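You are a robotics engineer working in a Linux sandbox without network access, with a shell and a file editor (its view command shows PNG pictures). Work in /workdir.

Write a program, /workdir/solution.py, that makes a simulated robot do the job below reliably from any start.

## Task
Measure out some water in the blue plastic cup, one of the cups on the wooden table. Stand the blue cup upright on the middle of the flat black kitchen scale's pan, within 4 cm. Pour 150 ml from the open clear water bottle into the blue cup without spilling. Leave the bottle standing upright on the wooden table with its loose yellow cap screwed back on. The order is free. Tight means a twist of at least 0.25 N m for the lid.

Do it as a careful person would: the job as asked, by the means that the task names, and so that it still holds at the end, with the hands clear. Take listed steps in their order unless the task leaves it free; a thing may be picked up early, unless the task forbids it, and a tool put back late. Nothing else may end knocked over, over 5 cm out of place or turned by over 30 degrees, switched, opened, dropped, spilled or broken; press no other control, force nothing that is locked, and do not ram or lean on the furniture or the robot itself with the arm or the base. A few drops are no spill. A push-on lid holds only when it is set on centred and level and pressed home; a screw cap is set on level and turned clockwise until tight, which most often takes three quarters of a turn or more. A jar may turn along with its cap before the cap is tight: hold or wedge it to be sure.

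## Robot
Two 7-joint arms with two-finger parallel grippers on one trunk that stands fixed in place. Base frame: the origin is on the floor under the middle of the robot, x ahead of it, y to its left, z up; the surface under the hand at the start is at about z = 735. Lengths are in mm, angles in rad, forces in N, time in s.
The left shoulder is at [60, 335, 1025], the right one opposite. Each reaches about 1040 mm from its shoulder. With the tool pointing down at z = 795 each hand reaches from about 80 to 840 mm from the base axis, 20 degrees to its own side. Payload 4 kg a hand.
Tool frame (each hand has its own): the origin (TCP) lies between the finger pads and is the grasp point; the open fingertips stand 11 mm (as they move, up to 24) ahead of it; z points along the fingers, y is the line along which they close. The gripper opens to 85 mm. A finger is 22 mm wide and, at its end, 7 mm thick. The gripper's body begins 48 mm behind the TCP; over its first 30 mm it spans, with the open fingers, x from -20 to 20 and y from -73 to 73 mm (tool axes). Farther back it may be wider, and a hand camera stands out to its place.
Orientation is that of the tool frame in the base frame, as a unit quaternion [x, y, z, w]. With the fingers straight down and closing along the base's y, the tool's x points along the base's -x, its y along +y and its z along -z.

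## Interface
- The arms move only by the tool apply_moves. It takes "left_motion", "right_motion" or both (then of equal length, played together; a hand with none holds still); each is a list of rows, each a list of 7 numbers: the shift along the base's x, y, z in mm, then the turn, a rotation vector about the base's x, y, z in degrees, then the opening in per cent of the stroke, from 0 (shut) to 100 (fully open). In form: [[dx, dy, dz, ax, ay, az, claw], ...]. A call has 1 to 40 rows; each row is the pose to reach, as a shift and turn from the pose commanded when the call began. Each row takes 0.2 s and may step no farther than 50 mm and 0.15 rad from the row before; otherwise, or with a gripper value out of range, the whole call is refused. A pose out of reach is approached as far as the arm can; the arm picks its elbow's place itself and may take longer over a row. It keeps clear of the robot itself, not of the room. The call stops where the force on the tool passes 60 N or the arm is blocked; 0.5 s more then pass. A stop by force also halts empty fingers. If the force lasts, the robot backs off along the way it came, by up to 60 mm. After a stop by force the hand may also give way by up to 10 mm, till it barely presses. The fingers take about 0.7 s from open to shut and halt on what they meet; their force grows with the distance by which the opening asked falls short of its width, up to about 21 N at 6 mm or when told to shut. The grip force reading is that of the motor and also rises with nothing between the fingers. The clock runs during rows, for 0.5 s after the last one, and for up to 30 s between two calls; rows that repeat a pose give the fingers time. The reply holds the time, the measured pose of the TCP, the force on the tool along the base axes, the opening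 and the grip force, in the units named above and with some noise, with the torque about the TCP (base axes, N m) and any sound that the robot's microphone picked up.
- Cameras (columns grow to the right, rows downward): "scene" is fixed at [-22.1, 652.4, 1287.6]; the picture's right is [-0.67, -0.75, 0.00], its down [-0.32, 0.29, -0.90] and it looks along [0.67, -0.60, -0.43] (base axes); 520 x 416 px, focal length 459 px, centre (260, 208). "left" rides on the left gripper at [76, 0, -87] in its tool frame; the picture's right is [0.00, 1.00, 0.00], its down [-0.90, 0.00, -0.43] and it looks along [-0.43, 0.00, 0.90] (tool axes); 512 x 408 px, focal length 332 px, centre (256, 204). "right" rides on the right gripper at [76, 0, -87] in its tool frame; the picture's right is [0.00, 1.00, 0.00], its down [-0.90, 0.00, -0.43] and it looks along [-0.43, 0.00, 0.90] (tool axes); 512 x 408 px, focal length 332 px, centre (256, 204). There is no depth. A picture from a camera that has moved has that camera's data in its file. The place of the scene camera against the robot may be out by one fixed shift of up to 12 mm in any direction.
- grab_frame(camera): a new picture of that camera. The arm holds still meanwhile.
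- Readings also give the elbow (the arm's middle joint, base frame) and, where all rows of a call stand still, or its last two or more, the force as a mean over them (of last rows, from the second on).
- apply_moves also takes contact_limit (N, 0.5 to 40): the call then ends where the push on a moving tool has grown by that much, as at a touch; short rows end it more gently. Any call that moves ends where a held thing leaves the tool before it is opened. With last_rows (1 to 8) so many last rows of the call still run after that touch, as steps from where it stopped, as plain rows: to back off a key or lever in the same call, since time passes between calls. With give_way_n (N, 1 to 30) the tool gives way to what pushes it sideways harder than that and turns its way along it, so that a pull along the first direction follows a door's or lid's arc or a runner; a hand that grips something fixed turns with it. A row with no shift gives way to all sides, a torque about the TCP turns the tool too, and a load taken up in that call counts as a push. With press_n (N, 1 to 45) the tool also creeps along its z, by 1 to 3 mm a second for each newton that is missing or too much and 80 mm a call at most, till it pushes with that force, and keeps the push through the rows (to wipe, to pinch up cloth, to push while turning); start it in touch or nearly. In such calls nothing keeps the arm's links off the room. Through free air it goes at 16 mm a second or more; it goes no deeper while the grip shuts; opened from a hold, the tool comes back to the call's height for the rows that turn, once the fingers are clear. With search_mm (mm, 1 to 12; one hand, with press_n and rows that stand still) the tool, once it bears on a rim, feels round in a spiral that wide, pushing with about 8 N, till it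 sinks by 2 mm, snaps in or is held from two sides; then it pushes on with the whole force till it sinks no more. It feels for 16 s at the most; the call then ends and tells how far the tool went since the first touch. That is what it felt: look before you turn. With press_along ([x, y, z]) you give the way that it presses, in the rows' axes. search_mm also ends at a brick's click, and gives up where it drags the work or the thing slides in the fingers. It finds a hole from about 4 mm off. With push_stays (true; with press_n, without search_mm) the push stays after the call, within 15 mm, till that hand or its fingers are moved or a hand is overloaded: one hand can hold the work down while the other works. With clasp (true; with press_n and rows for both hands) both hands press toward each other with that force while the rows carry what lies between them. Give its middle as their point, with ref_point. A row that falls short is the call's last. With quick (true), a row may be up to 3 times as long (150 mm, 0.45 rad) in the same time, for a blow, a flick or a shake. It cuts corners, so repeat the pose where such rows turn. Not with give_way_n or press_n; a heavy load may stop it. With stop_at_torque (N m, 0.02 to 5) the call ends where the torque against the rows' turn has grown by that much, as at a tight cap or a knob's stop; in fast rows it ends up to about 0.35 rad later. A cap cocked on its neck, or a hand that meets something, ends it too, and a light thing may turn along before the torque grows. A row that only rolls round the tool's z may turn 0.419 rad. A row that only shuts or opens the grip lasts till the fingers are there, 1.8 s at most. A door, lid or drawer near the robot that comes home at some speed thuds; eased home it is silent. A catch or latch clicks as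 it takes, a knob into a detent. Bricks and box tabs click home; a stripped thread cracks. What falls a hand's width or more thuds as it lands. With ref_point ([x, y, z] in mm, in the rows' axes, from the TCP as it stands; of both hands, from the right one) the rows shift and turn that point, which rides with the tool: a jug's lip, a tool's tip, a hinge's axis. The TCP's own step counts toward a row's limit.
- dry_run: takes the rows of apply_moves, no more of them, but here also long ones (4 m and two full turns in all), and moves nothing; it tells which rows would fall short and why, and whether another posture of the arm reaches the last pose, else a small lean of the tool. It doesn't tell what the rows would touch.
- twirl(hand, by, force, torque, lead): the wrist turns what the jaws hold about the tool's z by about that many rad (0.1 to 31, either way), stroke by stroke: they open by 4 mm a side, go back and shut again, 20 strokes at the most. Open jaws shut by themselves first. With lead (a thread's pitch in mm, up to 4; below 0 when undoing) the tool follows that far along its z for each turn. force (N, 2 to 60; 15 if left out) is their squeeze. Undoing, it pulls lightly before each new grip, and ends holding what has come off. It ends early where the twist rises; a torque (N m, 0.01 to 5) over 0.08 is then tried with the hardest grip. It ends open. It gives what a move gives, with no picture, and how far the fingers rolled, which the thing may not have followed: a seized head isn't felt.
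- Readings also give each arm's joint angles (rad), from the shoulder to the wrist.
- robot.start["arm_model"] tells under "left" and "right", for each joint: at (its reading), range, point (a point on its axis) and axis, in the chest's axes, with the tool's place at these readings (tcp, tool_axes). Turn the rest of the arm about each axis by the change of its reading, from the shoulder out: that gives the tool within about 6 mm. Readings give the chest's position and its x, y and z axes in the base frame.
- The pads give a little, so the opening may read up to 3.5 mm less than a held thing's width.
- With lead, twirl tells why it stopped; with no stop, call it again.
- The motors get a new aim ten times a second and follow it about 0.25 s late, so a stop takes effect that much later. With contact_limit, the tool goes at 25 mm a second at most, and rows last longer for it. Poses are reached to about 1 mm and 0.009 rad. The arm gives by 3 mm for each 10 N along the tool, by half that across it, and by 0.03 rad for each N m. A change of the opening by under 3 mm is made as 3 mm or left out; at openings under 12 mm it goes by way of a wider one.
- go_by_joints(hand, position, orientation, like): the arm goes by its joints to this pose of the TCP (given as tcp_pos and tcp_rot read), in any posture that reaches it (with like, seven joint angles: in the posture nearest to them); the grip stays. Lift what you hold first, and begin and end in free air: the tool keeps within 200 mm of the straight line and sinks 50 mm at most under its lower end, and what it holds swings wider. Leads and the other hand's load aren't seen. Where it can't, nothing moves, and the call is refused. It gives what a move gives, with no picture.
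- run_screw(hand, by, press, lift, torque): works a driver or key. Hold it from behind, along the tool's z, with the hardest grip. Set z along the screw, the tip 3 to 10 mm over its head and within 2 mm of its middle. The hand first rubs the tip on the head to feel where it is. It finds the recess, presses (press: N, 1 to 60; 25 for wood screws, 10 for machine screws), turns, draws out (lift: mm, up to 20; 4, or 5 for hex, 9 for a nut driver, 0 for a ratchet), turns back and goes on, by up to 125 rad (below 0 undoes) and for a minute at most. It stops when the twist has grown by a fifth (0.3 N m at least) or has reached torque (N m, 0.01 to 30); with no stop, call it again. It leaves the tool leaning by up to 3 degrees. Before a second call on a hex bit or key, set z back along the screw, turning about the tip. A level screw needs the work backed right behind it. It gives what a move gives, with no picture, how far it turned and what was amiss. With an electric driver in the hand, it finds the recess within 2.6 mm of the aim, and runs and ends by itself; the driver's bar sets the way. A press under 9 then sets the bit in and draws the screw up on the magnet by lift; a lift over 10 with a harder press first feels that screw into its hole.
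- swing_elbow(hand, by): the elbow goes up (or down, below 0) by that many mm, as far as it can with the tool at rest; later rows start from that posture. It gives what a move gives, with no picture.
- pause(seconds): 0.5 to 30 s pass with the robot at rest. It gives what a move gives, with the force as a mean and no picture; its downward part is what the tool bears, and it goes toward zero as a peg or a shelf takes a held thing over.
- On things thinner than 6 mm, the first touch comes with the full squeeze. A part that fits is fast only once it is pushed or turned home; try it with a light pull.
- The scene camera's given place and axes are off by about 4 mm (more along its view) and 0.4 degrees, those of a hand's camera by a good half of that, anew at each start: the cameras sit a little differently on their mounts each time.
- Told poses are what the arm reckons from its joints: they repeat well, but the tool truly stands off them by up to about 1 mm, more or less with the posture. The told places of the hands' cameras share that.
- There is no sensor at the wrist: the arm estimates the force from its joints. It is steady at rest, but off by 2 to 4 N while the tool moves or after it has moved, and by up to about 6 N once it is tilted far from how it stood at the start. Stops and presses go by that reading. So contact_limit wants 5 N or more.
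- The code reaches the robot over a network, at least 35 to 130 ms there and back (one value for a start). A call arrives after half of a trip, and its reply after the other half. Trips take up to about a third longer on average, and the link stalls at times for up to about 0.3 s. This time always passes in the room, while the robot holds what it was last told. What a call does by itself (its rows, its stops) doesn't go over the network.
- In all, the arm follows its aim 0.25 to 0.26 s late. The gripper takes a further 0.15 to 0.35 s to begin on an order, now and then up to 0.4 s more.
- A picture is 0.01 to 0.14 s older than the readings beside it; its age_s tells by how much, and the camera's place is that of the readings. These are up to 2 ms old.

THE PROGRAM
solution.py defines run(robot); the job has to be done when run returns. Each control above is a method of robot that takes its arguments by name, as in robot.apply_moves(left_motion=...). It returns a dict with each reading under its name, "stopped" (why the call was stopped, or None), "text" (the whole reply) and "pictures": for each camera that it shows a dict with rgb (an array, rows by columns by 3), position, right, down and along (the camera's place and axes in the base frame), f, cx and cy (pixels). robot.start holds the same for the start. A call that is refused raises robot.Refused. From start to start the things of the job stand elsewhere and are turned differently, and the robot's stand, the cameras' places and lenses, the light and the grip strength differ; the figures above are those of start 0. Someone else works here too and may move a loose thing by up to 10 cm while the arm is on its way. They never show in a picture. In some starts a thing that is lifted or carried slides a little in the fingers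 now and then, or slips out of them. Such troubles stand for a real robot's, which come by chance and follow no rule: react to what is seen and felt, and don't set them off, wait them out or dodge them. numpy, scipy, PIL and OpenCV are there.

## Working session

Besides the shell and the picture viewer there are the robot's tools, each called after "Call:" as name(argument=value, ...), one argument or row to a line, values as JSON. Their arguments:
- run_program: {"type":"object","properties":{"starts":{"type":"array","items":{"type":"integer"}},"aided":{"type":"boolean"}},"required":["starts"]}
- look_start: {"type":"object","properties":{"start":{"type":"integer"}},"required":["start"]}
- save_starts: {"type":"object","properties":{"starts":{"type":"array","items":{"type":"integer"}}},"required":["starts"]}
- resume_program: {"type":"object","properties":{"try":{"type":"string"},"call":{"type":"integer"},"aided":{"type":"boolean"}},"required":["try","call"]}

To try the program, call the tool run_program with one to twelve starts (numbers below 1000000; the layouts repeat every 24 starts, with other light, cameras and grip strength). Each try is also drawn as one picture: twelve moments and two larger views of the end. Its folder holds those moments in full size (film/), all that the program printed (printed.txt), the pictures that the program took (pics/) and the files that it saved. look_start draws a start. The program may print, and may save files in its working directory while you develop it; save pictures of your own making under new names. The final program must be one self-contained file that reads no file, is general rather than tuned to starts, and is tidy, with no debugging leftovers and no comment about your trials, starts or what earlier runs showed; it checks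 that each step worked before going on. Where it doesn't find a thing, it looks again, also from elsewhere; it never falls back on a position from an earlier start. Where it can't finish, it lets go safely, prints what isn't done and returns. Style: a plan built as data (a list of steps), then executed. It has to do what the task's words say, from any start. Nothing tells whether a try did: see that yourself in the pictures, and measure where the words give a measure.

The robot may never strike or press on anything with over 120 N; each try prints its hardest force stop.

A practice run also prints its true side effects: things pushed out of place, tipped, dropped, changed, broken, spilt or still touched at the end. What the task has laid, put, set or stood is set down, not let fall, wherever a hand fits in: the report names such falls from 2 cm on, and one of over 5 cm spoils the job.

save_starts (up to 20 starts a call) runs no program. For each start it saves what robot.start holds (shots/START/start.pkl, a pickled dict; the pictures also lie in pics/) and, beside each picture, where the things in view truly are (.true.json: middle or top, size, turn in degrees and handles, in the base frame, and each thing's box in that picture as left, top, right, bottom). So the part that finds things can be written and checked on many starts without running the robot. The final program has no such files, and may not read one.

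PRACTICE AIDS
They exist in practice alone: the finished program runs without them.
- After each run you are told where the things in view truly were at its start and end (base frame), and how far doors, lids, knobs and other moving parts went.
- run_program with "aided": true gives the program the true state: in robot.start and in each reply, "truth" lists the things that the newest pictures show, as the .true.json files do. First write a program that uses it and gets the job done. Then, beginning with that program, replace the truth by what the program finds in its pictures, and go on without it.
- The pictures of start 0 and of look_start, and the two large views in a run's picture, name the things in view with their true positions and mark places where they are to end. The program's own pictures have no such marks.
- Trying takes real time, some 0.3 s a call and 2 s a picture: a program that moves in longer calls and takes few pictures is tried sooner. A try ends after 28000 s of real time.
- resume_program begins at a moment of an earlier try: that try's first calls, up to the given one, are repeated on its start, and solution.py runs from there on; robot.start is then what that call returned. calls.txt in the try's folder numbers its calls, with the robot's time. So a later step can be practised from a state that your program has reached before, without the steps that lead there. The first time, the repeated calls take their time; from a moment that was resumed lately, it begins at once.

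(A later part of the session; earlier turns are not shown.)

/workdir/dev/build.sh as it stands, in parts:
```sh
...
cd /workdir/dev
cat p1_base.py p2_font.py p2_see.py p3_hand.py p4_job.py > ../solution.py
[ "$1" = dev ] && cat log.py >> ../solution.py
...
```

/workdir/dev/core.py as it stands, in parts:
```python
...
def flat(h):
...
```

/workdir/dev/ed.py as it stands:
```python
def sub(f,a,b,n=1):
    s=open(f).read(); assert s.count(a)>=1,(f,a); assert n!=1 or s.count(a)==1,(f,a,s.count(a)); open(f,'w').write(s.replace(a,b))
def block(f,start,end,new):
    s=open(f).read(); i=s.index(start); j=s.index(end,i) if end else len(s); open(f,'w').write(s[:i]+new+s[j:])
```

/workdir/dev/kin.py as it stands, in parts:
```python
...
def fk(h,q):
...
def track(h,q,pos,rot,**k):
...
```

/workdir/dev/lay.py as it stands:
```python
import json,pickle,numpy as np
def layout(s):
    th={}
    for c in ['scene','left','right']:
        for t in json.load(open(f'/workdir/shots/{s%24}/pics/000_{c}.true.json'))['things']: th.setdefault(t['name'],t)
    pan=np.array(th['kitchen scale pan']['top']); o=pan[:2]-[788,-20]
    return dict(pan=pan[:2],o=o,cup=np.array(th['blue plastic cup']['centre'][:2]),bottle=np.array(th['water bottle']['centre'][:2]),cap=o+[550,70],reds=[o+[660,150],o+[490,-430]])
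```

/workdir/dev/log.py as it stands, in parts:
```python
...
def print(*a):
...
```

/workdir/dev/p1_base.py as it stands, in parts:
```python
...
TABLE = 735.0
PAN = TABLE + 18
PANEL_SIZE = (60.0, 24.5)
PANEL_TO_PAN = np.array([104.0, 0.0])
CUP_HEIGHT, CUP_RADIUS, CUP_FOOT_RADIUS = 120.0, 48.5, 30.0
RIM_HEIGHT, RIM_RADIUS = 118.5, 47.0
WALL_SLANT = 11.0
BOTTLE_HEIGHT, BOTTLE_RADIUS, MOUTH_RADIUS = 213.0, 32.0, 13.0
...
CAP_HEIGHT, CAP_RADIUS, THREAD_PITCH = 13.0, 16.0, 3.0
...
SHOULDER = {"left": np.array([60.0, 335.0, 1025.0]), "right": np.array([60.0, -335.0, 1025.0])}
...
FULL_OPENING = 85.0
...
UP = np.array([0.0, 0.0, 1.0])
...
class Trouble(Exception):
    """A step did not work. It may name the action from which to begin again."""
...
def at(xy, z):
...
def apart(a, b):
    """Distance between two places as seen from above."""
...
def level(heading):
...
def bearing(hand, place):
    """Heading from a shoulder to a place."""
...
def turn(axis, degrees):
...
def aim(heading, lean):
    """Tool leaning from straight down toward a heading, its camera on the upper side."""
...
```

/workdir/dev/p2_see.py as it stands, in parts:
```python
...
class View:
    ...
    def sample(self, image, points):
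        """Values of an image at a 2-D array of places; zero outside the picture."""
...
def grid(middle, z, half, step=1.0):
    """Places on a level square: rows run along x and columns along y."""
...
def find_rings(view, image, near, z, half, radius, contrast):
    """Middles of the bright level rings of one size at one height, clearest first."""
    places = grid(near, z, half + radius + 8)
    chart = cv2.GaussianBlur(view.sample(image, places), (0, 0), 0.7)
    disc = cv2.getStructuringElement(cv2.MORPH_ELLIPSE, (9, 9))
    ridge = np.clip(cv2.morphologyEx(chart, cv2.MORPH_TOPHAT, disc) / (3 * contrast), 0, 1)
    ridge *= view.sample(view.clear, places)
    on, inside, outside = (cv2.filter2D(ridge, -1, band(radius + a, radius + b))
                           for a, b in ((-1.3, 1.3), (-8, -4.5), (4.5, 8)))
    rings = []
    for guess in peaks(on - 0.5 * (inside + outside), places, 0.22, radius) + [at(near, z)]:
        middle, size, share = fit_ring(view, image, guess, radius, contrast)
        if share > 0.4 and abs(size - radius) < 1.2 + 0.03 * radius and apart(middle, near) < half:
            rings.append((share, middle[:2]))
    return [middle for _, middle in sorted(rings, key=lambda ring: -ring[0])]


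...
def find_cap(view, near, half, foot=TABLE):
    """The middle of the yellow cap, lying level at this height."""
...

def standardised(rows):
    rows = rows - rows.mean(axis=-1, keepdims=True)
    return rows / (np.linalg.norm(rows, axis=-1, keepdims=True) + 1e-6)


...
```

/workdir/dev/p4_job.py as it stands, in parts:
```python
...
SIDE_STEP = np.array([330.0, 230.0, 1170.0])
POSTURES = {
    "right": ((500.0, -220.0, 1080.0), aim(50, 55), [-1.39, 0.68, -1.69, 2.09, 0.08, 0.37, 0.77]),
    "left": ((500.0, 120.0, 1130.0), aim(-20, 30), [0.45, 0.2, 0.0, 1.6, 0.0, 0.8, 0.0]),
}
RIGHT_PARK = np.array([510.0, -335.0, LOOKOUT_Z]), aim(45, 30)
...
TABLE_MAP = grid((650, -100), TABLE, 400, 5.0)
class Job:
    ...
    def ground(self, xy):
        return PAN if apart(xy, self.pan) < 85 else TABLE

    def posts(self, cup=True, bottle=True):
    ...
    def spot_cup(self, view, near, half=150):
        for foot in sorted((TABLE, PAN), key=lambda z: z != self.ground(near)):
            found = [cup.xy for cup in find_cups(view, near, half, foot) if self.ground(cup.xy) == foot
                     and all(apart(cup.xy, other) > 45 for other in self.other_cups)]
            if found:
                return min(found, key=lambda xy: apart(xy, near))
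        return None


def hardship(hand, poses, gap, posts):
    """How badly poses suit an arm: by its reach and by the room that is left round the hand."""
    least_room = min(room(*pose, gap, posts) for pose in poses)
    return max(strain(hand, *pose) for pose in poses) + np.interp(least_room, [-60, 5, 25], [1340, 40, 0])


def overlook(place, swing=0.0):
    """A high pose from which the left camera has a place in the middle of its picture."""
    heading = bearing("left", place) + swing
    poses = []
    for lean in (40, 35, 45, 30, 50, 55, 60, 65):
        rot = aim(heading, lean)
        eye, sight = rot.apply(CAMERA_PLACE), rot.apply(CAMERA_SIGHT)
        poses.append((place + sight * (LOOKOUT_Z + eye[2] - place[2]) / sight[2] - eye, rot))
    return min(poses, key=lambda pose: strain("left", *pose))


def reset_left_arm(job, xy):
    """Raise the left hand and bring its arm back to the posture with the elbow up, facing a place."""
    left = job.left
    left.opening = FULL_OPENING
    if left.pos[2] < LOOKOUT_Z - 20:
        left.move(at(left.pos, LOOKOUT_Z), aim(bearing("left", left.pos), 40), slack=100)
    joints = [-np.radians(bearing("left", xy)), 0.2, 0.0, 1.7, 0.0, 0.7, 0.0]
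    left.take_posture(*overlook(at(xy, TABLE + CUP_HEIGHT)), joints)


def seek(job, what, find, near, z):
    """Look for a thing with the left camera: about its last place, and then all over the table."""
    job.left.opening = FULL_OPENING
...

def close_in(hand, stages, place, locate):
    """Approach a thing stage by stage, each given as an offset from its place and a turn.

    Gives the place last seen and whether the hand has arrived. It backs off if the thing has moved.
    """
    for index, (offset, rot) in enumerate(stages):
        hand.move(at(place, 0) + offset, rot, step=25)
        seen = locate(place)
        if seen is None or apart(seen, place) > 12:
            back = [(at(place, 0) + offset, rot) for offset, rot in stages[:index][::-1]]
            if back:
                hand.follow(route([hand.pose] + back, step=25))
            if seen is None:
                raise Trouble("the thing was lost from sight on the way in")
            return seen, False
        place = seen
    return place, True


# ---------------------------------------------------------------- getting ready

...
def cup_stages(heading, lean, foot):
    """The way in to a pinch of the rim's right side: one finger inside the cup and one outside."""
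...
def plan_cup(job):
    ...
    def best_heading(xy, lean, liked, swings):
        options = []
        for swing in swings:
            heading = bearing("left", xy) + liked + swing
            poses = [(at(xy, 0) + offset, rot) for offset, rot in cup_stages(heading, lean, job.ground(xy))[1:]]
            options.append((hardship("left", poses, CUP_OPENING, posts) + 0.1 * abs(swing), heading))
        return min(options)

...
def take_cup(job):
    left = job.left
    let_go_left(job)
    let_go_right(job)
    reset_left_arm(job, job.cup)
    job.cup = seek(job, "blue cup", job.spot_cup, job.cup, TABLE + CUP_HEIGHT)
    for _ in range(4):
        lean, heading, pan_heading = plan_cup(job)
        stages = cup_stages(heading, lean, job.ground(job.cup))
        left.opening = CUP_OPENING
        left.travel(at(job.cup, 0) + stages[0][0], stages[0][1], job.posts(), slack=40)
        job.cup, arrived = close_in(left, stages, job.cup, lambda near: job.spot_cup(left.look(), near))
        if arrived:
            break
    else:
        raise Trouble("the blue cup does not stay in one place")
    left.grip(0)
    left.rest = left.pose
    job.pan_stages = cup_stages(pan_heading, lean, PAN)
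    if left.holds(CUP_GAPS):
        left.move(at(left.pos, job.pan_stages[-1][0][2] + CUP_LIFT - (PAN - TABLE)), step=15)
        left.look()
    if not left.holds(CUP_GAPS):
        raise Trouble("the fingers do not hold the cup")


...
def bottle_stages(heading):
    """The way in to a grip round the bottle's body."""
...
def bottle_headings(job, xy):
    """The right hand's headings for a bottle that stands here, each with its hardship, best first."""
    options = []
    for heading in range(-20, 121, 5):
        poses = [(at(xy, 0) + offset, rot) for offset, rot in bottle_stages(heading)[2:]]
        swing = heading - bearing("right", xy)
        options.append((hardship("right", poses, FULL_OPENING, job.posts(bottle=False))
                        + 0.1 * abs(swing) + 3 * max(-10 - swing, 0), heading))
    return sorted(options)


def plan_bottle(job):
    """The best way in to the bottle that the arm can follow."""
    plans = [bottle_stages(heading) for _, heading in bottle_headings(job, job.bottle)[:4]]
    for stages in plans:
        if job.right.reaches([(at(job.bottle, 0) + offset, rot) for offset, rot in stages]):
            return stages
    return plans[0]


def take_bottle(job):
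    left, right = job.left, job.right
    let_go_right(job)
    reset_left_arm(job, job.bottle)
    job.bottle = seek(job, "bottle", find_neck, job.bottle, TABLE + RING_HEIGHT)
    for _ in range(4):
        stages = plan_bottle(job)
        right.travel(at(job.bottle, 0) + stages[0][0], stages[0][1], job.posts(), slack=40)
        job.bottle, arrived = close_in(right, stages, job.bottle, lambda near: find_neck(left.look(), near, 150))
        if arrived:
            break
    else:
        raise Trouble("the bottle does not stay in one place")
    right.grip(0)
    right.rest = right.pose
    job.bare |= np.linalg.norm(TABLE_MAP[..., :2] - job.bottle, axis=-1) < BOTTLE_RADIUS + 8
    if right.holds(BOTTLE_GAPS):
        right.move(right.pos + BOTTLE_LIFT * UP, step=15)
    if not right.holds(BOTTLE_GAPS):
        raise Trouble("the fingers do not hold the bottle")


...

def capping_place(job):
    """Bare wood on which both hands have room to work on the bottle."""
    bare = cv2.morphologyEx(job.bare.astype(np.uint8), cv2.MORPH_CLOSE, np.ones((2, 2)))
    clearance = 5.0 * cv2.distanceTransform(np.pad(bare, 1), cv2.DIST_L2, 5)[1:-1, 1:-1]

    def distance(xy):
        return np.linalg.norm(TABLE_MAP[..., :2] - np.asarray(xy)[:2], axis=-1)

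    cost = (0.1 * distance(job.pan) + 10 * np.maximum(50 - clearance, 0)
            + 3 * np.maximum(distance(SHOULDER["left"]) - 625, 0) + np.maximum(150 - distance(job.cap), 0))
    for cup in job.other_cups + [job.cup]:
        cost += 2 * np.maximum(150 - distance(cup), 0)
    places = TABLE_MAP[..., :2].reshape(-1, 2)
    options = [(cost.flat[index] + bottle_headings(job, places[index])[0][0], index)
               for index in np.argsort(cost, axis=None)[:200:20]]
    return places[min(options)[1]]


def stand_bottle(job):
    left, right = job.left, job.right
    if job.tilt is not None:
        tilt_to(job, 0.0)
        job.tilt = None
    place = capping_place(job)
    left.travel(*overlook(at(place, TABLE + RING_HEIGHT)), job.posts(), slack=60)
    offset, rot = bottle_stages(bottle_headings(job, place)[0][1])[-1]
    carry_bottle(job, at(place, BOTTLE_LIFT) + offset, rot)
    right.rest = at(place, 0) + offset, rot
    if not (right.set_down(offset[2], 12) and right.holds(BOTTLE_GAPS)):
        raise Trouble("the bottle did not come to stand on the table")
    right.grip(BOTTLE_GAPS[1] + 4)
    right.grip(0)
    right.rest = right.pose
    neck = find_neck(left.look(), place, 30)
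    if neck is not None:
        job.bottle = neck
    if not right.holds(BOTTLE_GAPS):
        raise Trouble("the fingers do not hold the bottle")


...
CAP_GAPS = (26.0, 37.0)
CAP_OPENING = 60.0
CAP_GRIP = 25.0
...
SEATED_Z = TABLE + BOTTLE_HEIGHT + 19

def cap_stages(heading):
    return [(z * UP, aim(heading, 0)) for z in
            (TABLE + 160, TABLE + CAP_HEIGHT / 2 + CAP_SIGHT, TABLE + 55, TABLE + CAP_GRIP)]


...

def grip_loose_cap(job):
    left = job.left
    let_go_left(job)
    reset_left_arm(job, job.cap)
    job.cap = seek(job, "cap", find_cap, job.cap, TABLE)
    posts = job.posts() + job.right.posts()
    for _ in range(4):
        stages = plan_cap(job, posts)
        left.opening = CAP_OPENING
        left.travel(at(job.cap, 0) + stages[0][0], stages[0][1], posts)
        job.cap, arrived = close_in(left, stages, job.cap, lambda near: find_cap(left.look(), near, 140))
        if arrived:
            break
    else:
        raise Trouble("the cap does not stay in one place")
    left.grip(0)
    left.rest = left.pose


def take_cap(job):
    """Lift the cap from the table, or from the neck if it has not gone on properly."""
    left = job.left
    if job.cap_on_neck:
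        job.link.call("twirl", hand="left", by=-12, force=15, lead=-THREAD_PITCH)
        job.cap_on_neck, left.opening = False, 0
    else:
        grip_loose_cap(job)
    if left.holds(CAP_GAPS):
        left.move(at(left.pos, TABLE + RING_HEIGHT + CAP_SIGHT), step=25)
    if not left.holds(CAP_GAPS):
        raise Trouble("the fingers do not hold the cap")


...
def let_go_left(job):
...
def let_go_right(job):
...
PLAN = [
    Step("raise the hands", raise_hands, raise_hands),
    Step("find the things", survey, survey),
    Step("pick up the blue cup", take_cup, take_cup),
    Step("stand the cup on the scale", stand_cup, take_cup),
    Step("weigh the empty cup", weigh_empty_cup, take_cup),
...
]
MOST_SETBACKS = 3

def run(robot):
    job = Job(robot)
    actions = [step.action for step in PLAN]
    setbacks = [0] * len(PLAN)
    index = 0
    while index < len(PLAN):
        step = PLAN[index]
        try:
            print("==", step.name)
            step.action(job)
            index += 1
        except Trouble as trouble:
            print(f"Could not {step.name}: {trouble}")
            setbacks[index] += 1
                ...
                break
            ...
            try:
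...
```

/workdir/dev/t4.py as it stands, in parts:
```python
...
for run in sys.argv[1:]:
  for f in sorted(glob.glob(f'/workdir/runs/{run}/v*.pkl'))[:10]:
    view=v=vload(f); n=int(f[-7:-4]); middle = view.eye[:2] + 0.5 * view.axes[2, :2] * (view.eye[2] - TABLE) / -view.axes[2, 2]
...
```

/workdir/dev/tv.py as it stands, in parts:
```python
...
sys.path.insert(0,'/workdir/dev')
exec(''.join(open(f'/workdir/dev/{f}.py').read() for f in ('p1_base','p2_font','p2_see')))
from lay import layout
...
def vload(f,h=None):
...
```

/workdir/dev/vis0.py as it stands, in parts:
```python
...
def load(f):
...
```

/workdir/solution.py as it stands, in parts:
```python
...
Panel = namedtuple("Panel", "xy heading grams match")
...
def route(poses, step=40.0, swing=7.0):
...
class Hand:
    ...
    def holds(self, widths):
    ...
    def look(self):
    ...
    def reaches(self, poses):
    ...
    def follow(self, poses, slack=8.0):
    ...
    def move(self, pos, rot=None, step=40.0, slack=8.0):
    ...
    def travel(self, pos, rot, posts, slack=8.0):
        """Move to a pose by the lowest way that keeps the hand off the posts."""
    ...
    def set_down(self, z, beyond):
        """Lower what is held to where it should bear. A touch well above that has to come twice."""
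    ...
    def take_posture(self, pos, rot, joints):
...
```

View /workdir/dev/g.png

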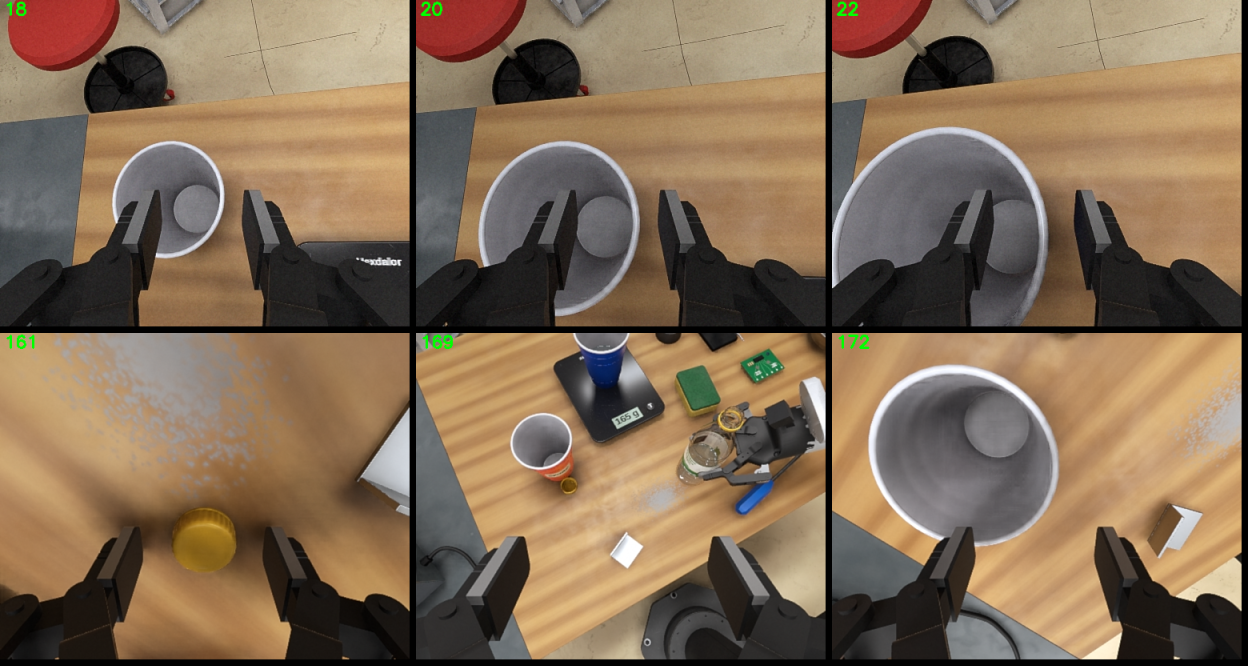

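```bash
cd /workdir/dev; python3 - <<'E'
import kin, numpy as np
from scipy.spatial.transform import Rotation
exec(open('p1_base.py').read())
np.set_printoptions(precision=2,suppress=True,linewidth=200)
H=np.array([420,-50,1180.])
q=np.array([0.5,-0.1,-0.1,1.9,0,0.6,0.1])
for pose in [((480,100,1130),aim(-30,40)),(H,aim(-90,90))]:
    q=kin.track('left',q,np.array(pose[0],float),pose[1]); print('L',q,kin.fk('left',q)[2][3].round(),np.linalg.norm(kin.fk('left',q)[0]-pose[0]).round())
for roll in (90,-90):
    q=np.array([-1.3,0.5,-1.5,1.6,0.2,1.1,0.6])
    for pose in [((510,-335,1125),aim(45,30)),(H-[0,120,0],aim(90,90)*turn(UP,roll)),(H-[0,37,0],aim(90,90)*turn(UP,roll)),((550,70,1060),aim(40,0)*turn(UP,roll)),((550,70,760),aim(40,0)*turn(UP,roll))]:
        q=kin.track('right',q,np.array(pose[0],float),pose[1]); print('R',roll,q,kin.fk('right',q)[2][3].round(),np.linalg.norm(kin.fk('right',q)[0]-pose[0]).round(),pose[1].apply([1,0,0]))
E
```

```text
L [ 0.45 -0.06 -0.03  1.88 -0.05  0.62  0.08] [  40.  345. 1445.] 0.0
L [ 0.46  0.39  0.35  2.04 -1.76  1.58  2.4 ] [ 209.  263. 1413.] 0.0
R 90 [-1.33  0.49 -1.54  1.59  0.19  1.11  0.63] [  96. -521. 1398.] 0.0 [0.61 0.61 0.5 ]
R 90 [-1.2   1.04 -1.52  1.93 -0.66  0.93  0.28] [ 178. -670. 1243.] 0.0 [ 1. -0.  0.]
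R 90 [-1.03  1.04 -1.56  2.01 -0.77  0.68  0.36] [ 236. -643. 1244.] 0.0 [ 1. -0.  0.]
R 90 [ 0.62  0.92 -0.36  0.4   0.3   1.85 -1.63] [ 335. -142. 1282.] 0.0 [ 0.64 -0.77  0.  ]
R 90 [ 0.54  1.08 -0.34  1.06  0.34  1.05 -1.75] [ 381. -145. 1225.] 0.0 [ 0.64 -0.77  0.  ]
R -90 [-1.33  0.49 -1.54  1.59  0.19  1.11  0.63] [  96. -521. 1398.] 0.0 [0.61 0.61 0.5 ]
R -90 [-0.95  1.7  -2.26  1.94  0.62  0.87  2.17] [ 289. -680.  977.] 0.0 [-1.  0.  0.]
R -90 [-0.83  1.6  -2.14  2.01  0.73  0.62  2.09] [ 333. -650. 1016.] 0.0 [-1.  0.  0.]
R -90 [ 0.54  0.99 -1.    0.38  0.85  1.92  1.39] [ 365. -159. 1259.] 0.0 [-0.64  0.77  0.  ]
R -90 [ 0.34  1.24 -0.94  1.05  0.94  1.24  1.1 ] [ 437. -207. 1166.] 0.0 [-0.64  0.77  0.  ]
```

```bash
cd /workdir/dev; python3 - <<'E'
from ed import *
f='p4_job.py'
sub('p2_see.py','''        if share > 0.4 and abs(size - radius) < 1.2 + 0.03 * radius and apart(middle, near) < half:''',
'''        leeway = 1.2 + radius * (0.015 + 10 / np.linalg.norm(middle - view.eye))
        if share > 0.4 and abs(size - radius) < leeway and apart(middle, near) < half:''')
sub('p2_see.py','''def standardised(''','''def hollowness(view, xy, foot):
    """How much darker the cap's middle is than its edge, as it is when the open side is up."""
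    spokes = np.array([level(angle) for angle in range(0, 360, 10)])
    places = at(xy, foot + CAP_HEIGHT) + spokes[:, None] * np.arange(0, 19, 0.5)[None, :, None]
    profile = view.sample(view.rgb, places)[..., 1]
    print("      hollow", np.percentile(profile[:, :20], [10, 50, 90]), np.median(profile[:, 24:].max(axis=1)))
    return 1 - np.percentile(profile[:, :20], 25) / np.median(profile[:, 24:].max(axis=1))


def standardised(''')
sub('p1_base.py','PANEL_TO_PAN = np.array([104.0, 0.0])\n','PANEL_TO_PAN = np.array([104.0, 0.0])\nPAN_TO_SCALE, SCALE_SIZE = np.array([-18.0, 0.0]), np.array([184.0, 146.0])\n')
sub(f,'''        return PAN if apart(xy, self.pan) < 85 else TABLE
''','''        """The height of what a thing stands on here."""
        local = turn(UP, -self.panel.heading).apply(at(xy - self.pan, 0))[:2] - PAN_TO_SCALE
        return PAN if all(np.abs(local) < SCALE_SIZE / 2) else TABLE

    def is_bare(self, xy):
        return self.bare.flat[distances(xy).argmin()]
''')
sub(f,'''        return None


def hardship''','''        return None

    def spot_cap(self, view, near, half=140):
        cap = find_cap(view, near, half, self.ground(near))
        if cap is not None and self.ground(cap) != self.ground(near):
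            return find_cap(view, cap, 60, self.ground(cap))
        return cap


def distances(xy):
    """How far each place of the table's map is from a place."""
    return np.linalg.norm(TABLE_MAP[..., :2] - np.asarray(xy)[:2], axis=-1)


def free_places(job, liked, shunned):
    """Some places on bare wood within reach of both hands, each with its cost, best first."""
    bare = cv2.morphologyEx(job.bare.astype(np.uint8), cv2.MORPH_CLOSE, np.ones((2, 2)))
    clearance = 5.0 * cv2.distanceTransform(np.pad(bare, 1), cv2.DIST_L2, 5)[1:-1, 1:-1]
    cost = (0.1 * distances(liked) + 10 * np.maximum(50 - clearance, 0)
            + 3 * np.maximum(distances(SHOULDER["left"]) - 625, 0)
            + 3 * np.maximum(distances(SHOULDER["right"]) - 660, 0))
    cost += 2 * np.maximum(150 - np.min([distances(xy) for xy in shunned], axis=0), 0)
    places = TABLE_MAP[..., :2].reshape(-1, 2)
    return [(cost.flat[index], places[index]) for index in np.argsort(cost, axis=None)[:200:20]]


def placed(stages, xy):
    """The poses of a way in to a thing that stands here."""
    return [(at(xy, 0) + offset, rot) for offset, rot in stages]


def hardship''')
block(f,'def capping_place','def stand_bottle','''def capping_place(job):
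    """Bare wood on which both hands have room to work on the bottle."""
    options = free_places(job, job.pan, job.other_cups + [job.cup, job.cap])
    return min(options, key=lambda option: option[0] + bottle_headings(job, option[1])[0][0])[1]


''')
sub(f,'np.linalg.norm(TABLE_MAP[..., :2] - job.bottle, axis=-1) < BOTTLE_RADIUS + 8','distances(job.bottle) < BOTTLE_RADIUS + 8')
block(f,'def close_in','# ---------------------------------------------------------------- getting ready','''def close_in(hand, stages, place, locate):
    """Approach a thing stage by stage, each given as an offset from its place and a turn.

    Gives the place last seen and whether the hand has arrived. It backs off if the thing has moved.
    """
    for index, stage in enumerate(stages):
        hand.move(*placed([stage], place)[0], step=25)
        seen = locate(place)
        if seen is None or apart(seen, place) > 12:
            if index:
                hand.follow(route([hand.pose] + placed(stages, place)[index - 1::-1], step=25))
            if seen is None:
                raise Trouble("it was lost from sight on the way in")
            return seen, False
        place = seen
    return place, True


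''')
sub(f,'''            poses = [(at(xy, 0) + offset, rot) for offset, rot in cup_stages(heading, lean, job.ground(xy))[1:]]
''','''            poses = placed(cup_stages(heading, lean, job.ground(xy))[1:], xy)
''')
sub(f,'left.travel(at(job.cup, 0) + stages[0][0], stages[0][1], ','left.travel(*placed(stages, job.cup)[0], ')
sub(f,'right.travel(at(job.bottle, 0) + stages[0][0], stages[0][1], ','right.travel(*placed(stages, job.bottle)[0], ')
sub(f,'[(at(xy, 0) + offset, rot) for offset, rot in bottle_stages(heading)[2:]]','placed(bottle_stages(heading)[2:], xy)')
sub(f,'[(at(job.bottle, 0) + offset, rot) for offset, rot in stages]','placed(stages, job.bottle)')
block(f,'def cap_stages','def take_cap','''HANDOVER = np.array([420.0, -50.0, 1180.0])
GIVING = HANDOVER, aim(-90, 90), [0.46, 0.39, 0.35, 2.04, -1.76, 1.58, 2.4]
TAKING = HANDOVER - (0, 120, 0), aim(90, 90) * turn(UP, 90), [-1.2, 1.04, -1.52, 1.93, -0.66, 0.93, 0.28]


def cap_stages(heading, lean, foot):
    """The way in to a grip on the cap's sides."""
    rot = aim(heading, lean)
    grip = (foot + CAP_GRIP) * UP - 0.2 * lean * level(heading)
    return [(grip - back * rot.apply(UP), rot) for back in (135, 68, 30, 0)]


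def plan_cap(job, xy, leans):
    """The lean and the stages that bring the left hand to a cap that lies here. It leans only if it must."""
    posts, options = job.posts() + job.right.posts(), []
    for lean in leans:
        for swing in range(-135, 136, 15):
            heading = bearing("left", xy) + swing
            stages = cap_stages(heading, lean, job.ground(xy))
            clutter = sum(not job.is_bare(at(xy, 0) + side * level(heading + 90)) for side in (-38, 38))
            cost = (hardship("left", placed(stages, xy), CAP_OPENING, posts) + 12 * clutter
                    + 0.8 * lean + abs(swing) * (0.02 + lean / 200))
            options.append((cost, lean, stages))
    options.sort(key=lambda option: option[0])
    return next((option for option in options[:6] if job.left.reaches(placed(option[2], xy))), options[0])[1:]


def grip_loose_cap(job):
    """Shut the left fingers on the cap. Gives their lean and whether its open side is up."""
    left = job.left
    let_go_left(job)
    reset_left_arm(job, job.cap)
    job.cap = seek(job, "cap", job.spot_cap, job.cap, TABLE)
    hollows = []

    def locate(near):
        view = left.look()
        cap = job.spot_cap(view, near)
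        if cap is not None:
            hollows.append(hollowness(view, cap, job.ground(cap)))
        return cap

    for _ in range(4):
        lean, stages = plan_cap(job, job.cap, (0, 35, 55))
        left.opening = CAP_OPENING
        left.travel(*placed(stages, job.cap)[0], job.posts() + job.right.posts())
        job.cap, arrived = close_in(left, stages, job.cap, locate)
        if arrived:
            break
    else:
        raise Trouble("the cap does not stay in one place")
    left.grip(0)
    left.rest = left.pose
    if not left.holds(CAP_GAPS):
        raise Trouble("the fingers do not hold the cap")
    print("      hollows", np.array(hollows) * 100)
    return lean, np.median(hollows[-3:]) > 0.25


def lay_cap(job, hand, poses):
    """Lay the held cap down at the end of a way in, and draw the hand back."""
    hand.travel(*poses[0], job.posts())
    hand.follow(route(poses[:-1], step=25))
    hand.move(poses[-1][0] + 10 * UP, step=25)
    hand.set_down(poses[-1][0][2], 1)
    hand.grip(CAP_OPENING)
    hand.rest = None
    hand.follow(route([hand.pose, poses[0]], step=25))


def shift_cap(job, lean):
    """Draw the cap out of a tight corner and lay it where the hand can come from above."""
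    left = job.left
    left.move(left.pos - 60 * left.rot.apply(UP) + 10 * UP, step=20)
    place = free_places(job, job.cap, job.posts() + job.right.posts())[0][1]
    lay_cap(job, left, placed(plan_cap(job, place, [lean])[1], place))
    job.cap = place


def turn_cap_over(job):
    """Pass the cap to the right hand, which faces the left one and so lays it down the other way up."""
    left, right = job.left, job.right
    left.move(at(left.pos, SEATED_Z + 60), step=25)
    let_go_right(job)
    right.travel(*RIGHT_PARK, job.posts(), slack=60)
    left.take_posture(*GIVING)
    left.move(*GIVING[:2])
    right.opening = CAP_OPENING
    right.take_posture(*TAKING)
    right.move(*TAKING[:2])
    right.move(HANDOVER - (0, 2 * CAP_GRIP - CAP_HEIGHT, 0), TAKING[1], step=10)
    right.grip(0)
    if not right.holds(CAP_GAPS):
        right.grip(CAP_OPENING)
        right.move(*TAKING[:2])
        raise Trouble("the right hand did not get hold of the cap", take_bottle)
    left.grip(CAP_OPENING)
    left.rest = None
    right.move(*TAKING[:2], step=15)
    left.take_posture(SIDE_STEP, aim(0, 20), POSTURES["left"][2])
    job.cap = free_places(job, job.cap, job.posts())[0][1]
    heading = bearing("right", job.cap)
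    right.take_posture(at(job.cap, SEATED_Z + 60), aim(heading, 0), [-np.radians(heading), 0.8, 0, 0.9, 0, 1.5, 0])
    lay_cap(job, right, placed(cap_stages(heading, 0, TABLE), job.cap))
    right.move(at(right.pos, SEATED_Z + 60))
    right.opening = FULL_OPENING
    right.take_posture(*POSTURES["right"])


''')
sub(f,'''    else:
        grip_loose_cap(job)
    if left.holds(CAP_GAPS):''','''    else:
        lean, upturned = grip_loose_cap(job)
        if lean:
            shift_cap(job, lean)
            raise Trouble("it lay in a tight corner and had to be shifted first")
        if upturned:
            turn_cap_over(job)
            raise Trouble("it lay upside down and had to be turned over first", take_bottle)
    if left.holds(CAP_GAPS):''')
sub(f,'MOST_SETBACKS = 3','MOST_SETBACKS = 5')
E
cat > x2.py <<'E'

def preset(job,s):
    L=LAY
    job.cup=np.array(L['pan'],float); job.other_cups=[np.array(x,float) for x in L['reds']]; job.panel=Panel(job.cup-[104,0],0.0,165,0.96)
    job.bottle=np.array(L['bottle'],float); job.cap=np.array(L['cap'],float); job.poured=150; job.empty_grams=13
    job.bare=np.array(L['bare'],bool); job.right.opening=0; job.right.rest=job.right.pose; job.left.opening=0
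_Job=Job
def Job(robot):
    job=_Job(robot); preset(job,0); return job
FIRST=[s.action for s in PLAN].index(take_cap)
E
cat > mkres.py <<'E'
# mkres.py run bottle_x bottle_y : resume build starting at take_cap
from tv import *
import re
run=sys.argv[1]; L=layout(int(run.split('start')[1])); TM=grid((650,-100),TABLE,400,5.0); bare=np.zeros(TM.shape[:2],bool)
for f in sorted(glob.glob(f'/workdir/runs/{run}/v*.pkl'))[:4]:
    v=vload(f); bare|=v.sample(v.wood,TM)>0.5
bare|=np.linalg.norm(TM[...,:2]-L['bottle'],axis=-1)<40
LAY=dict(pan=L['pan'].tolist(),reds=[r.tolist() for r in L['reds']],cap=L['cap'].tolist(),bottle=[float(sys.argv[2]),float(sys.argv[3])],bare=bare.astype(int).tolist())
s=''.join(open(f'/workdir/dev/{f}.py').read() for f in ('p1_base','p2_font','p2_see','p3_hand','p4_job'))
assert s.count('    index = 0\n')==1
s=s.replace('    index = 0\n','    index = FIRST\n')+f'\nLAY={LAY}\n'+open('/workdir/dev/x2.py').read()+''.join(open(f'/workdir/dev/{x}').read() for x in sys.argv[4:])+open('/workdir/dev/log.py').read()
open('/workdir/solution.py','w').write(s)
E
python3 mkres.py 014_start38 525 -79; python3 -m py_compile ../solution.py; rm -rf ../__pycache__
```

```text
(no output)
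```

Call:
resume_program(
  try="014_start38",
  call=163,
  aided=true,
)

```text
start 38: the program ran to its end; ended at 312 s after 100 calls; force stops 0; side effects: none; picture: runs/015_start38/film.png
truly, at the start (base frame, mm): blue plastic cup middle [953.0, 147.0, 795.0], turned 87.0 degrees; kitchen scale pan top [788.0, -20.0, 753.0], turned -90.0 degrees; water bottle middle [432.0, -1.0, 841.0], turned -175.0 degrees; wooden table extension top [714.0, -160.0, 735.0], turned -90.0 degrees; round file middle [434.0, -214.0, 747.0], turned -78.0 degrees; angle bracket middle [450.0, 110.0, 750.0], turned -65.0 degrees
truly, at the end (base frame, mm): blue plastic cup middle [793.0, -26.0, 813.0], turned 54.0 degrees; kitchen scale pan top [788.0, -20.0, 753.0], turned -90.0 degrees; water bottle middle [525.0, -79.0, 841.0], turned 175.0 degrees; wooden table extension top [714.0, -160.0, 735.0], turned -90.0 degrees; round file middle [434.0, -214.0, 747.0], turned -78.0 degrees; cup marked SPARE middle [663.0, 151.0, 795.0], turned -91.0 degrees; angle bracket middle [450.0, 110.0, 750.0], turned -65.0 degrees; lid middle [613.0, 149.0, 741.0], turned -6.0 degrees; sponge middle [670.0, -180.0, 751.0]; cup marked SCREWS middle [490.0, -430.0, 795.0], turned -90.0 degrees; circuit board middle [660.0, -350.0, 741.0], turned -90.0 degrees; kitchen scale middle [770.0, -20.0, 744.0], turned -90.0 degrees; soldering iron middle [803.0, -310.0, 784.0], turned -90.0 degrees; brass wool tip cleaner middle [840.0, -215.0, 750.0], turned -90.0 degrees; iron rest middle [820.0, -310.0, 763.0], turned -90.0 degrees
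truly, parts that move: kitchen scale tare button slides from 0 (shut) to 2 (open) mm: -0 at the start, -0 to -0 on the way, -0 at the end; temperature dial turns from 0 (shut) to 270 (open) degrees: 0 at the start, 0 to 0 on the way, 0 at the end
Could not pick up the cap: it was lost from sight on the way in
Could not pick up the cap: it was lost from sight on the way in
Could not pick up the cap: it was lost from sight on the way in
Could not pick up the cap: it was lost from sight on the way in
Could not pick up the cap: it was lost from sight on the way in
Could not pick up the cap: it was lost from sight on the way in
Not done: pick up the cap; set the cap on the bottle; screw the cap tight; take the hands away; check the result
```

```bash
cd /workdir/dev; head -24 ../runs/015_start38/log.txt | cut -c1-190; python3 show.py 015_start38 3 0.8 $(ls ../runs/015_start38/v*.pkl | head -3 | sed 's/.*v0*\([0-9]*\).pkl/\1/')
```

```text
== pick up the cap
1 apply L 2  t 184.4 [551.0, 69.8, 933.2] gap 30.1 F [0.0, 0.9, -0.9] q [ 0.5  0.7  0.1  1.3 -0.   1.2  1.9] e [ 289  205 1355]  
2 apply L 6  t 186.2 [550.3, 69.2, 1027.1] gap 30.1 F [-0.2, 1.1, -0.3] q [ 0.5  0.6  0.1  1.1 -0.   1.5  1.9] e [ 273  216 1369]  
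3 apply L 24  t 191.6 [550.4, 70.0, 1124.9] gap 84.9 F [-0.6, 1.4, 4.2] q [ 0.8  0.1  0.3  1.7 -0.1  0.6  0.1] e [ 102  297 1442]  
4 go_by L 0  t 193.4 [460.4, 118.2, 1125.2] gap 84.9 F [-1.9, 0.9, 2.7] q [ 0.5 -0.1 -0.   1.9 -0.   0.6  0. ] e [  18  357 1443]  
5 apply L 2  t 194.4 [433.1, 133.9, 1125.2] gap 84.9 F [0.2, 0.6, 2.2] q [ 0.5 -0.2 -0.   2.  -0.   0.6  0. ] e [ -11  371 1437]  
6 look left  [blue  [793.0, -26.0, 813.0] 0] [kitch [788.0, -20.0, 753.0] None] [water [525.0, -79.0, 842.0] 0] [lid [613.0, 149.0, 741.0] 180]
7 dry every row is in reach
8 apply L 11  t 198.3 [531.5, 154.1, 869.9] gap 60.1 F [-1.8, 2.0, 5.9] q [ 1.   0.5  0.7  2.2  0.8 -0.1 -1.2] e [ 182  153 1386]  
9 apply L 1  t 199.2 [530.2, 155.5, 870.8] gap 60.1 F [-0.9, -1.2, 4.1] q [ 1.   0.5  0.6  2.2  0.8 -0.1 -1.2] e [ 184  160 1389]  
10 look left  [water [525.0, -79.0, 841.0] 0]
      hollow [57.6 71.1 77.9] 135.55957
11 apply L 5  t 201.2 [569.2, 152.3, 815.0] gap 60.1 F [-1.6, -0.6, 3.2] q [ 0.9  0.7  0.7  2.1  0.7 -0.2 -1.2] e [ 235  106 1335]  
12 look left  [water [525.0, -79.0, 842.0] 0]
      hollow [38.7 60.8 67.9] 144.95215
13 apply L 3  t 202.7 [589.9, 151.9, 785.6] gap 60.1 F [-0.2, -0.8, 3.7] q [ 0.9  0.8  0.7  2.1  0.7 -0.3 -1.2] e [ 262   90 1305]  
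14 look left  [water [525.0, -79.0, 841.0] 0]
      hollow [24.8 38.1 50.3] 110.135254
15 apply L 2  t 204.1 [606.5, 150.1, 759.4] gap 60.1 F [-2.5, 1.4, 1.4] q [ 0.8  0.9  0.6  2.   0.7 -0.3 -1.2] e [ 285   85 1282]  
16 look left 
17 apply L 10  t 206.9 [529.3, 154.4, 871.2] gap 60.1 F [-0.5, 0.0, 2.9] q [ 1.   0.5  0.6  2.2  0.7 -0.1 -1.2] e [ 182  157 1389]  
Could not pick up the cap: it was lost from sight on the way in
== pick up the cap
18 apply L 10  t 209.6 [506.5, 156.8, 1027.0] gap 60.1 F [0.4, 1.6, 2.7] q [ 0.7  0.1  0.2  2.   0.5  0.5 -0.8] e [  98  305 1443]  
```

View /workdir/dev/g.png

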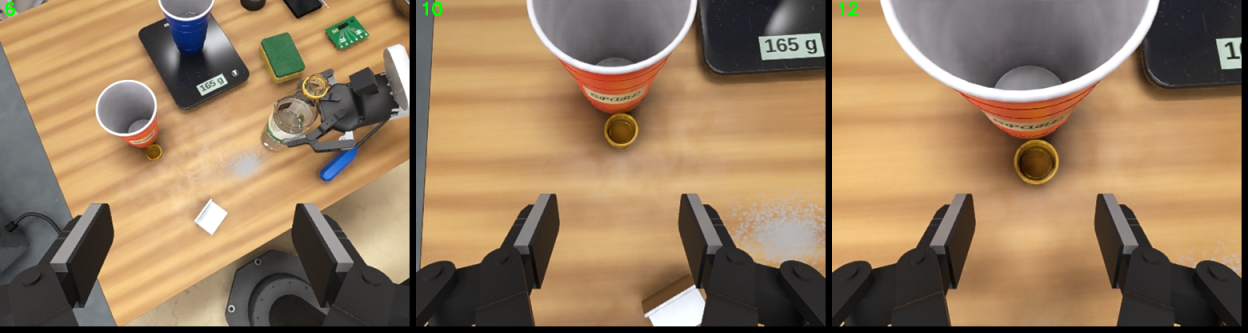

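```bash
cd /workdir/dev; python3 - <<'E'
from ed import *
f='p4_job.py'
sub(f,'''        if seen is None or apart(seen, place) > 12:
''','''        if seen is None and index == len(stages) - 1:
            break  # the fingers may hide it by now, and their grip will tell
        if seen is None or apart(seen, place) > 12:
''')
E
python3 mkres.py 014_start38 525 -79
cat > t8.py <<'E'
from tv import *
import builtins
_p=print
def print(*a):
    if a[0]!='      hollow': _p(*a)
exec(open('p2_see.py').read().split('def hollowness')[1].split('def standardised')[0].join(['def hollowness','']))
for pat in sys.argv[1:]:
  for d in sorted(glob.glob(f'/workdir/runs/{pat}*')):
    out=[]
    for f in sorted(glob.glob(d+'/v*.pkl')):
        l=pickle.load(open(f,'rb'))['last']
        if 57<l['left_finger_gap']<63 and l['left_tcp_pos'][2]<900:
            v=vload(f,'left'); t=v.truth.get('lid')
            near=np.array(l['left_tcp_pos'][:2]); c=find_cap(v,near,140)
            out.append(None if c is None else round(hollowness(v,c,TABLE),2))
    print(d[-10:],*out[:8])
E
python3 t8.py 011 012 014 015
```

```text
011_start0 -0.0 0.04 0.1 0.15
11_start19 0.0 0.06 0.13 0.18
011_start2
11_start20
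11_start23 0.01 -0.0 -0.03 0.11
011_start4 0.0 -0.04 -0.04 0.13
011_start7 0.0 -0.02 0.02 0.12
011_start9 0.01 -0.0 0.01 0.15
12_start26 0.0 0.11 0.15 0.07
12_start29 -0.0 -0.03 -0.01 0.1
12_start36 0.02 0.05 0.09 0.15
12_start41 0.0 -0.01 -0.02 0.11
12_start44 -0.01 0.03 0.12 0.13
12_start45 0.0 0.03 0.11 0.15
12_start46 0.01 0.06 0.15 0.05
12_start47 0.0 -0.01 -0.01 0.12
14_start27
14_start30 -0.01 0.08 0.14 0.1
14_start32 0.0 -0.02 0.01 0.13
14_start34 0.03 0.01 0.03 0.15
14_start35 0.02 0.09 0.14 0.16
14_start37 0.0 0.07 0.13 0.16
14_start38 -0.0 0.07 0.13 0.13 None None None
14_start39 0.02 0.08 0.15 0.15
14_start40 0.01 0.08 0.09 0.17
14_start42 0.01 -0.02 0.02 0.14
15_start38 0.51 0.66 0.71 None 0.55 0.63 0.72 None
```

Call:
resume_program(
  try="014_start38",
  call=163,
  aided=true,
)

```text
start 38: the program ran to its end; ended at 355 s after 83 calls; force stops 0; side effects: none; picture: runs/016_start38/film.png
truly, at the start (base frame, mm): blue plastic cup middle [953.0, 147.0, 795.0], turned 87.0 degrees; kitchen scale pan top [788.0, -20.0, 753.0], turned -90.0 degrees; water bottle middle [432.0, -1.0, 841.0], turned -175.0 degrees; wooden table extension top [714.0, -160.0, 735.0], turned -90.0 degrees; round file middle [434.0, -214.0, 747.0], turned -78.0 degrees; angle bracket middle [450.0, 110.0, 750.0], turned -65.0 degrees
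truly, at the end (base frame, mm): blue plastic cup middle [793.0, -26.0, 813.0], turned 54.0 degrees; kitchen scale pan top [788.0, -20.0, 753.0], turned -90.0 degrees; water bottle middle [525.0, -79.0, 841.0], turned 175.0 degrees; wooden table extension top [714.0, -160.0, 735.0], turned -90.0 degrees; lid middle [525.0, -79.0, 945.0], turned -73.0 degrees; cup marked SCREWS middle [490.0, -430.0, 795.0], turned -90.0 degrees; cup marked SPARE middle [660.0, 150.0, 795.0], turned -90.0 degrees; kitchen scale tare button middle [684.0, -75.0, 754.0], slid to -0.0 (shut 0.0, open 2.0); kitchen scale middle [770.0, -20.0, 744.0], turned -90.0 degrees; circuit board middle [660.0, -350.0, 741.0], turned -90.0 degrees; round file middle [434.0, -214.0, 747.0], turned -78.0 degrees; sponge middle [670.0, -180.0, 751.0]; angle bracket middle [450.0, 110.0, 750.0], turned -65.0 degrees
truly, parts that move: kitchen scale tare button slides from 0 (shut) to 2 (open) mm: -0 at the start, -0 to -0 on the way, -0 at the end
Could not pick up the cap: stopped in row 10 (left hand): the held thing left the tool; the commanded pose is now the measured one
Could not pick up the cap: it lay in a tight corner and had to be shifted first
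The cap is on the bottle and the cup holds 152 g of water.
```

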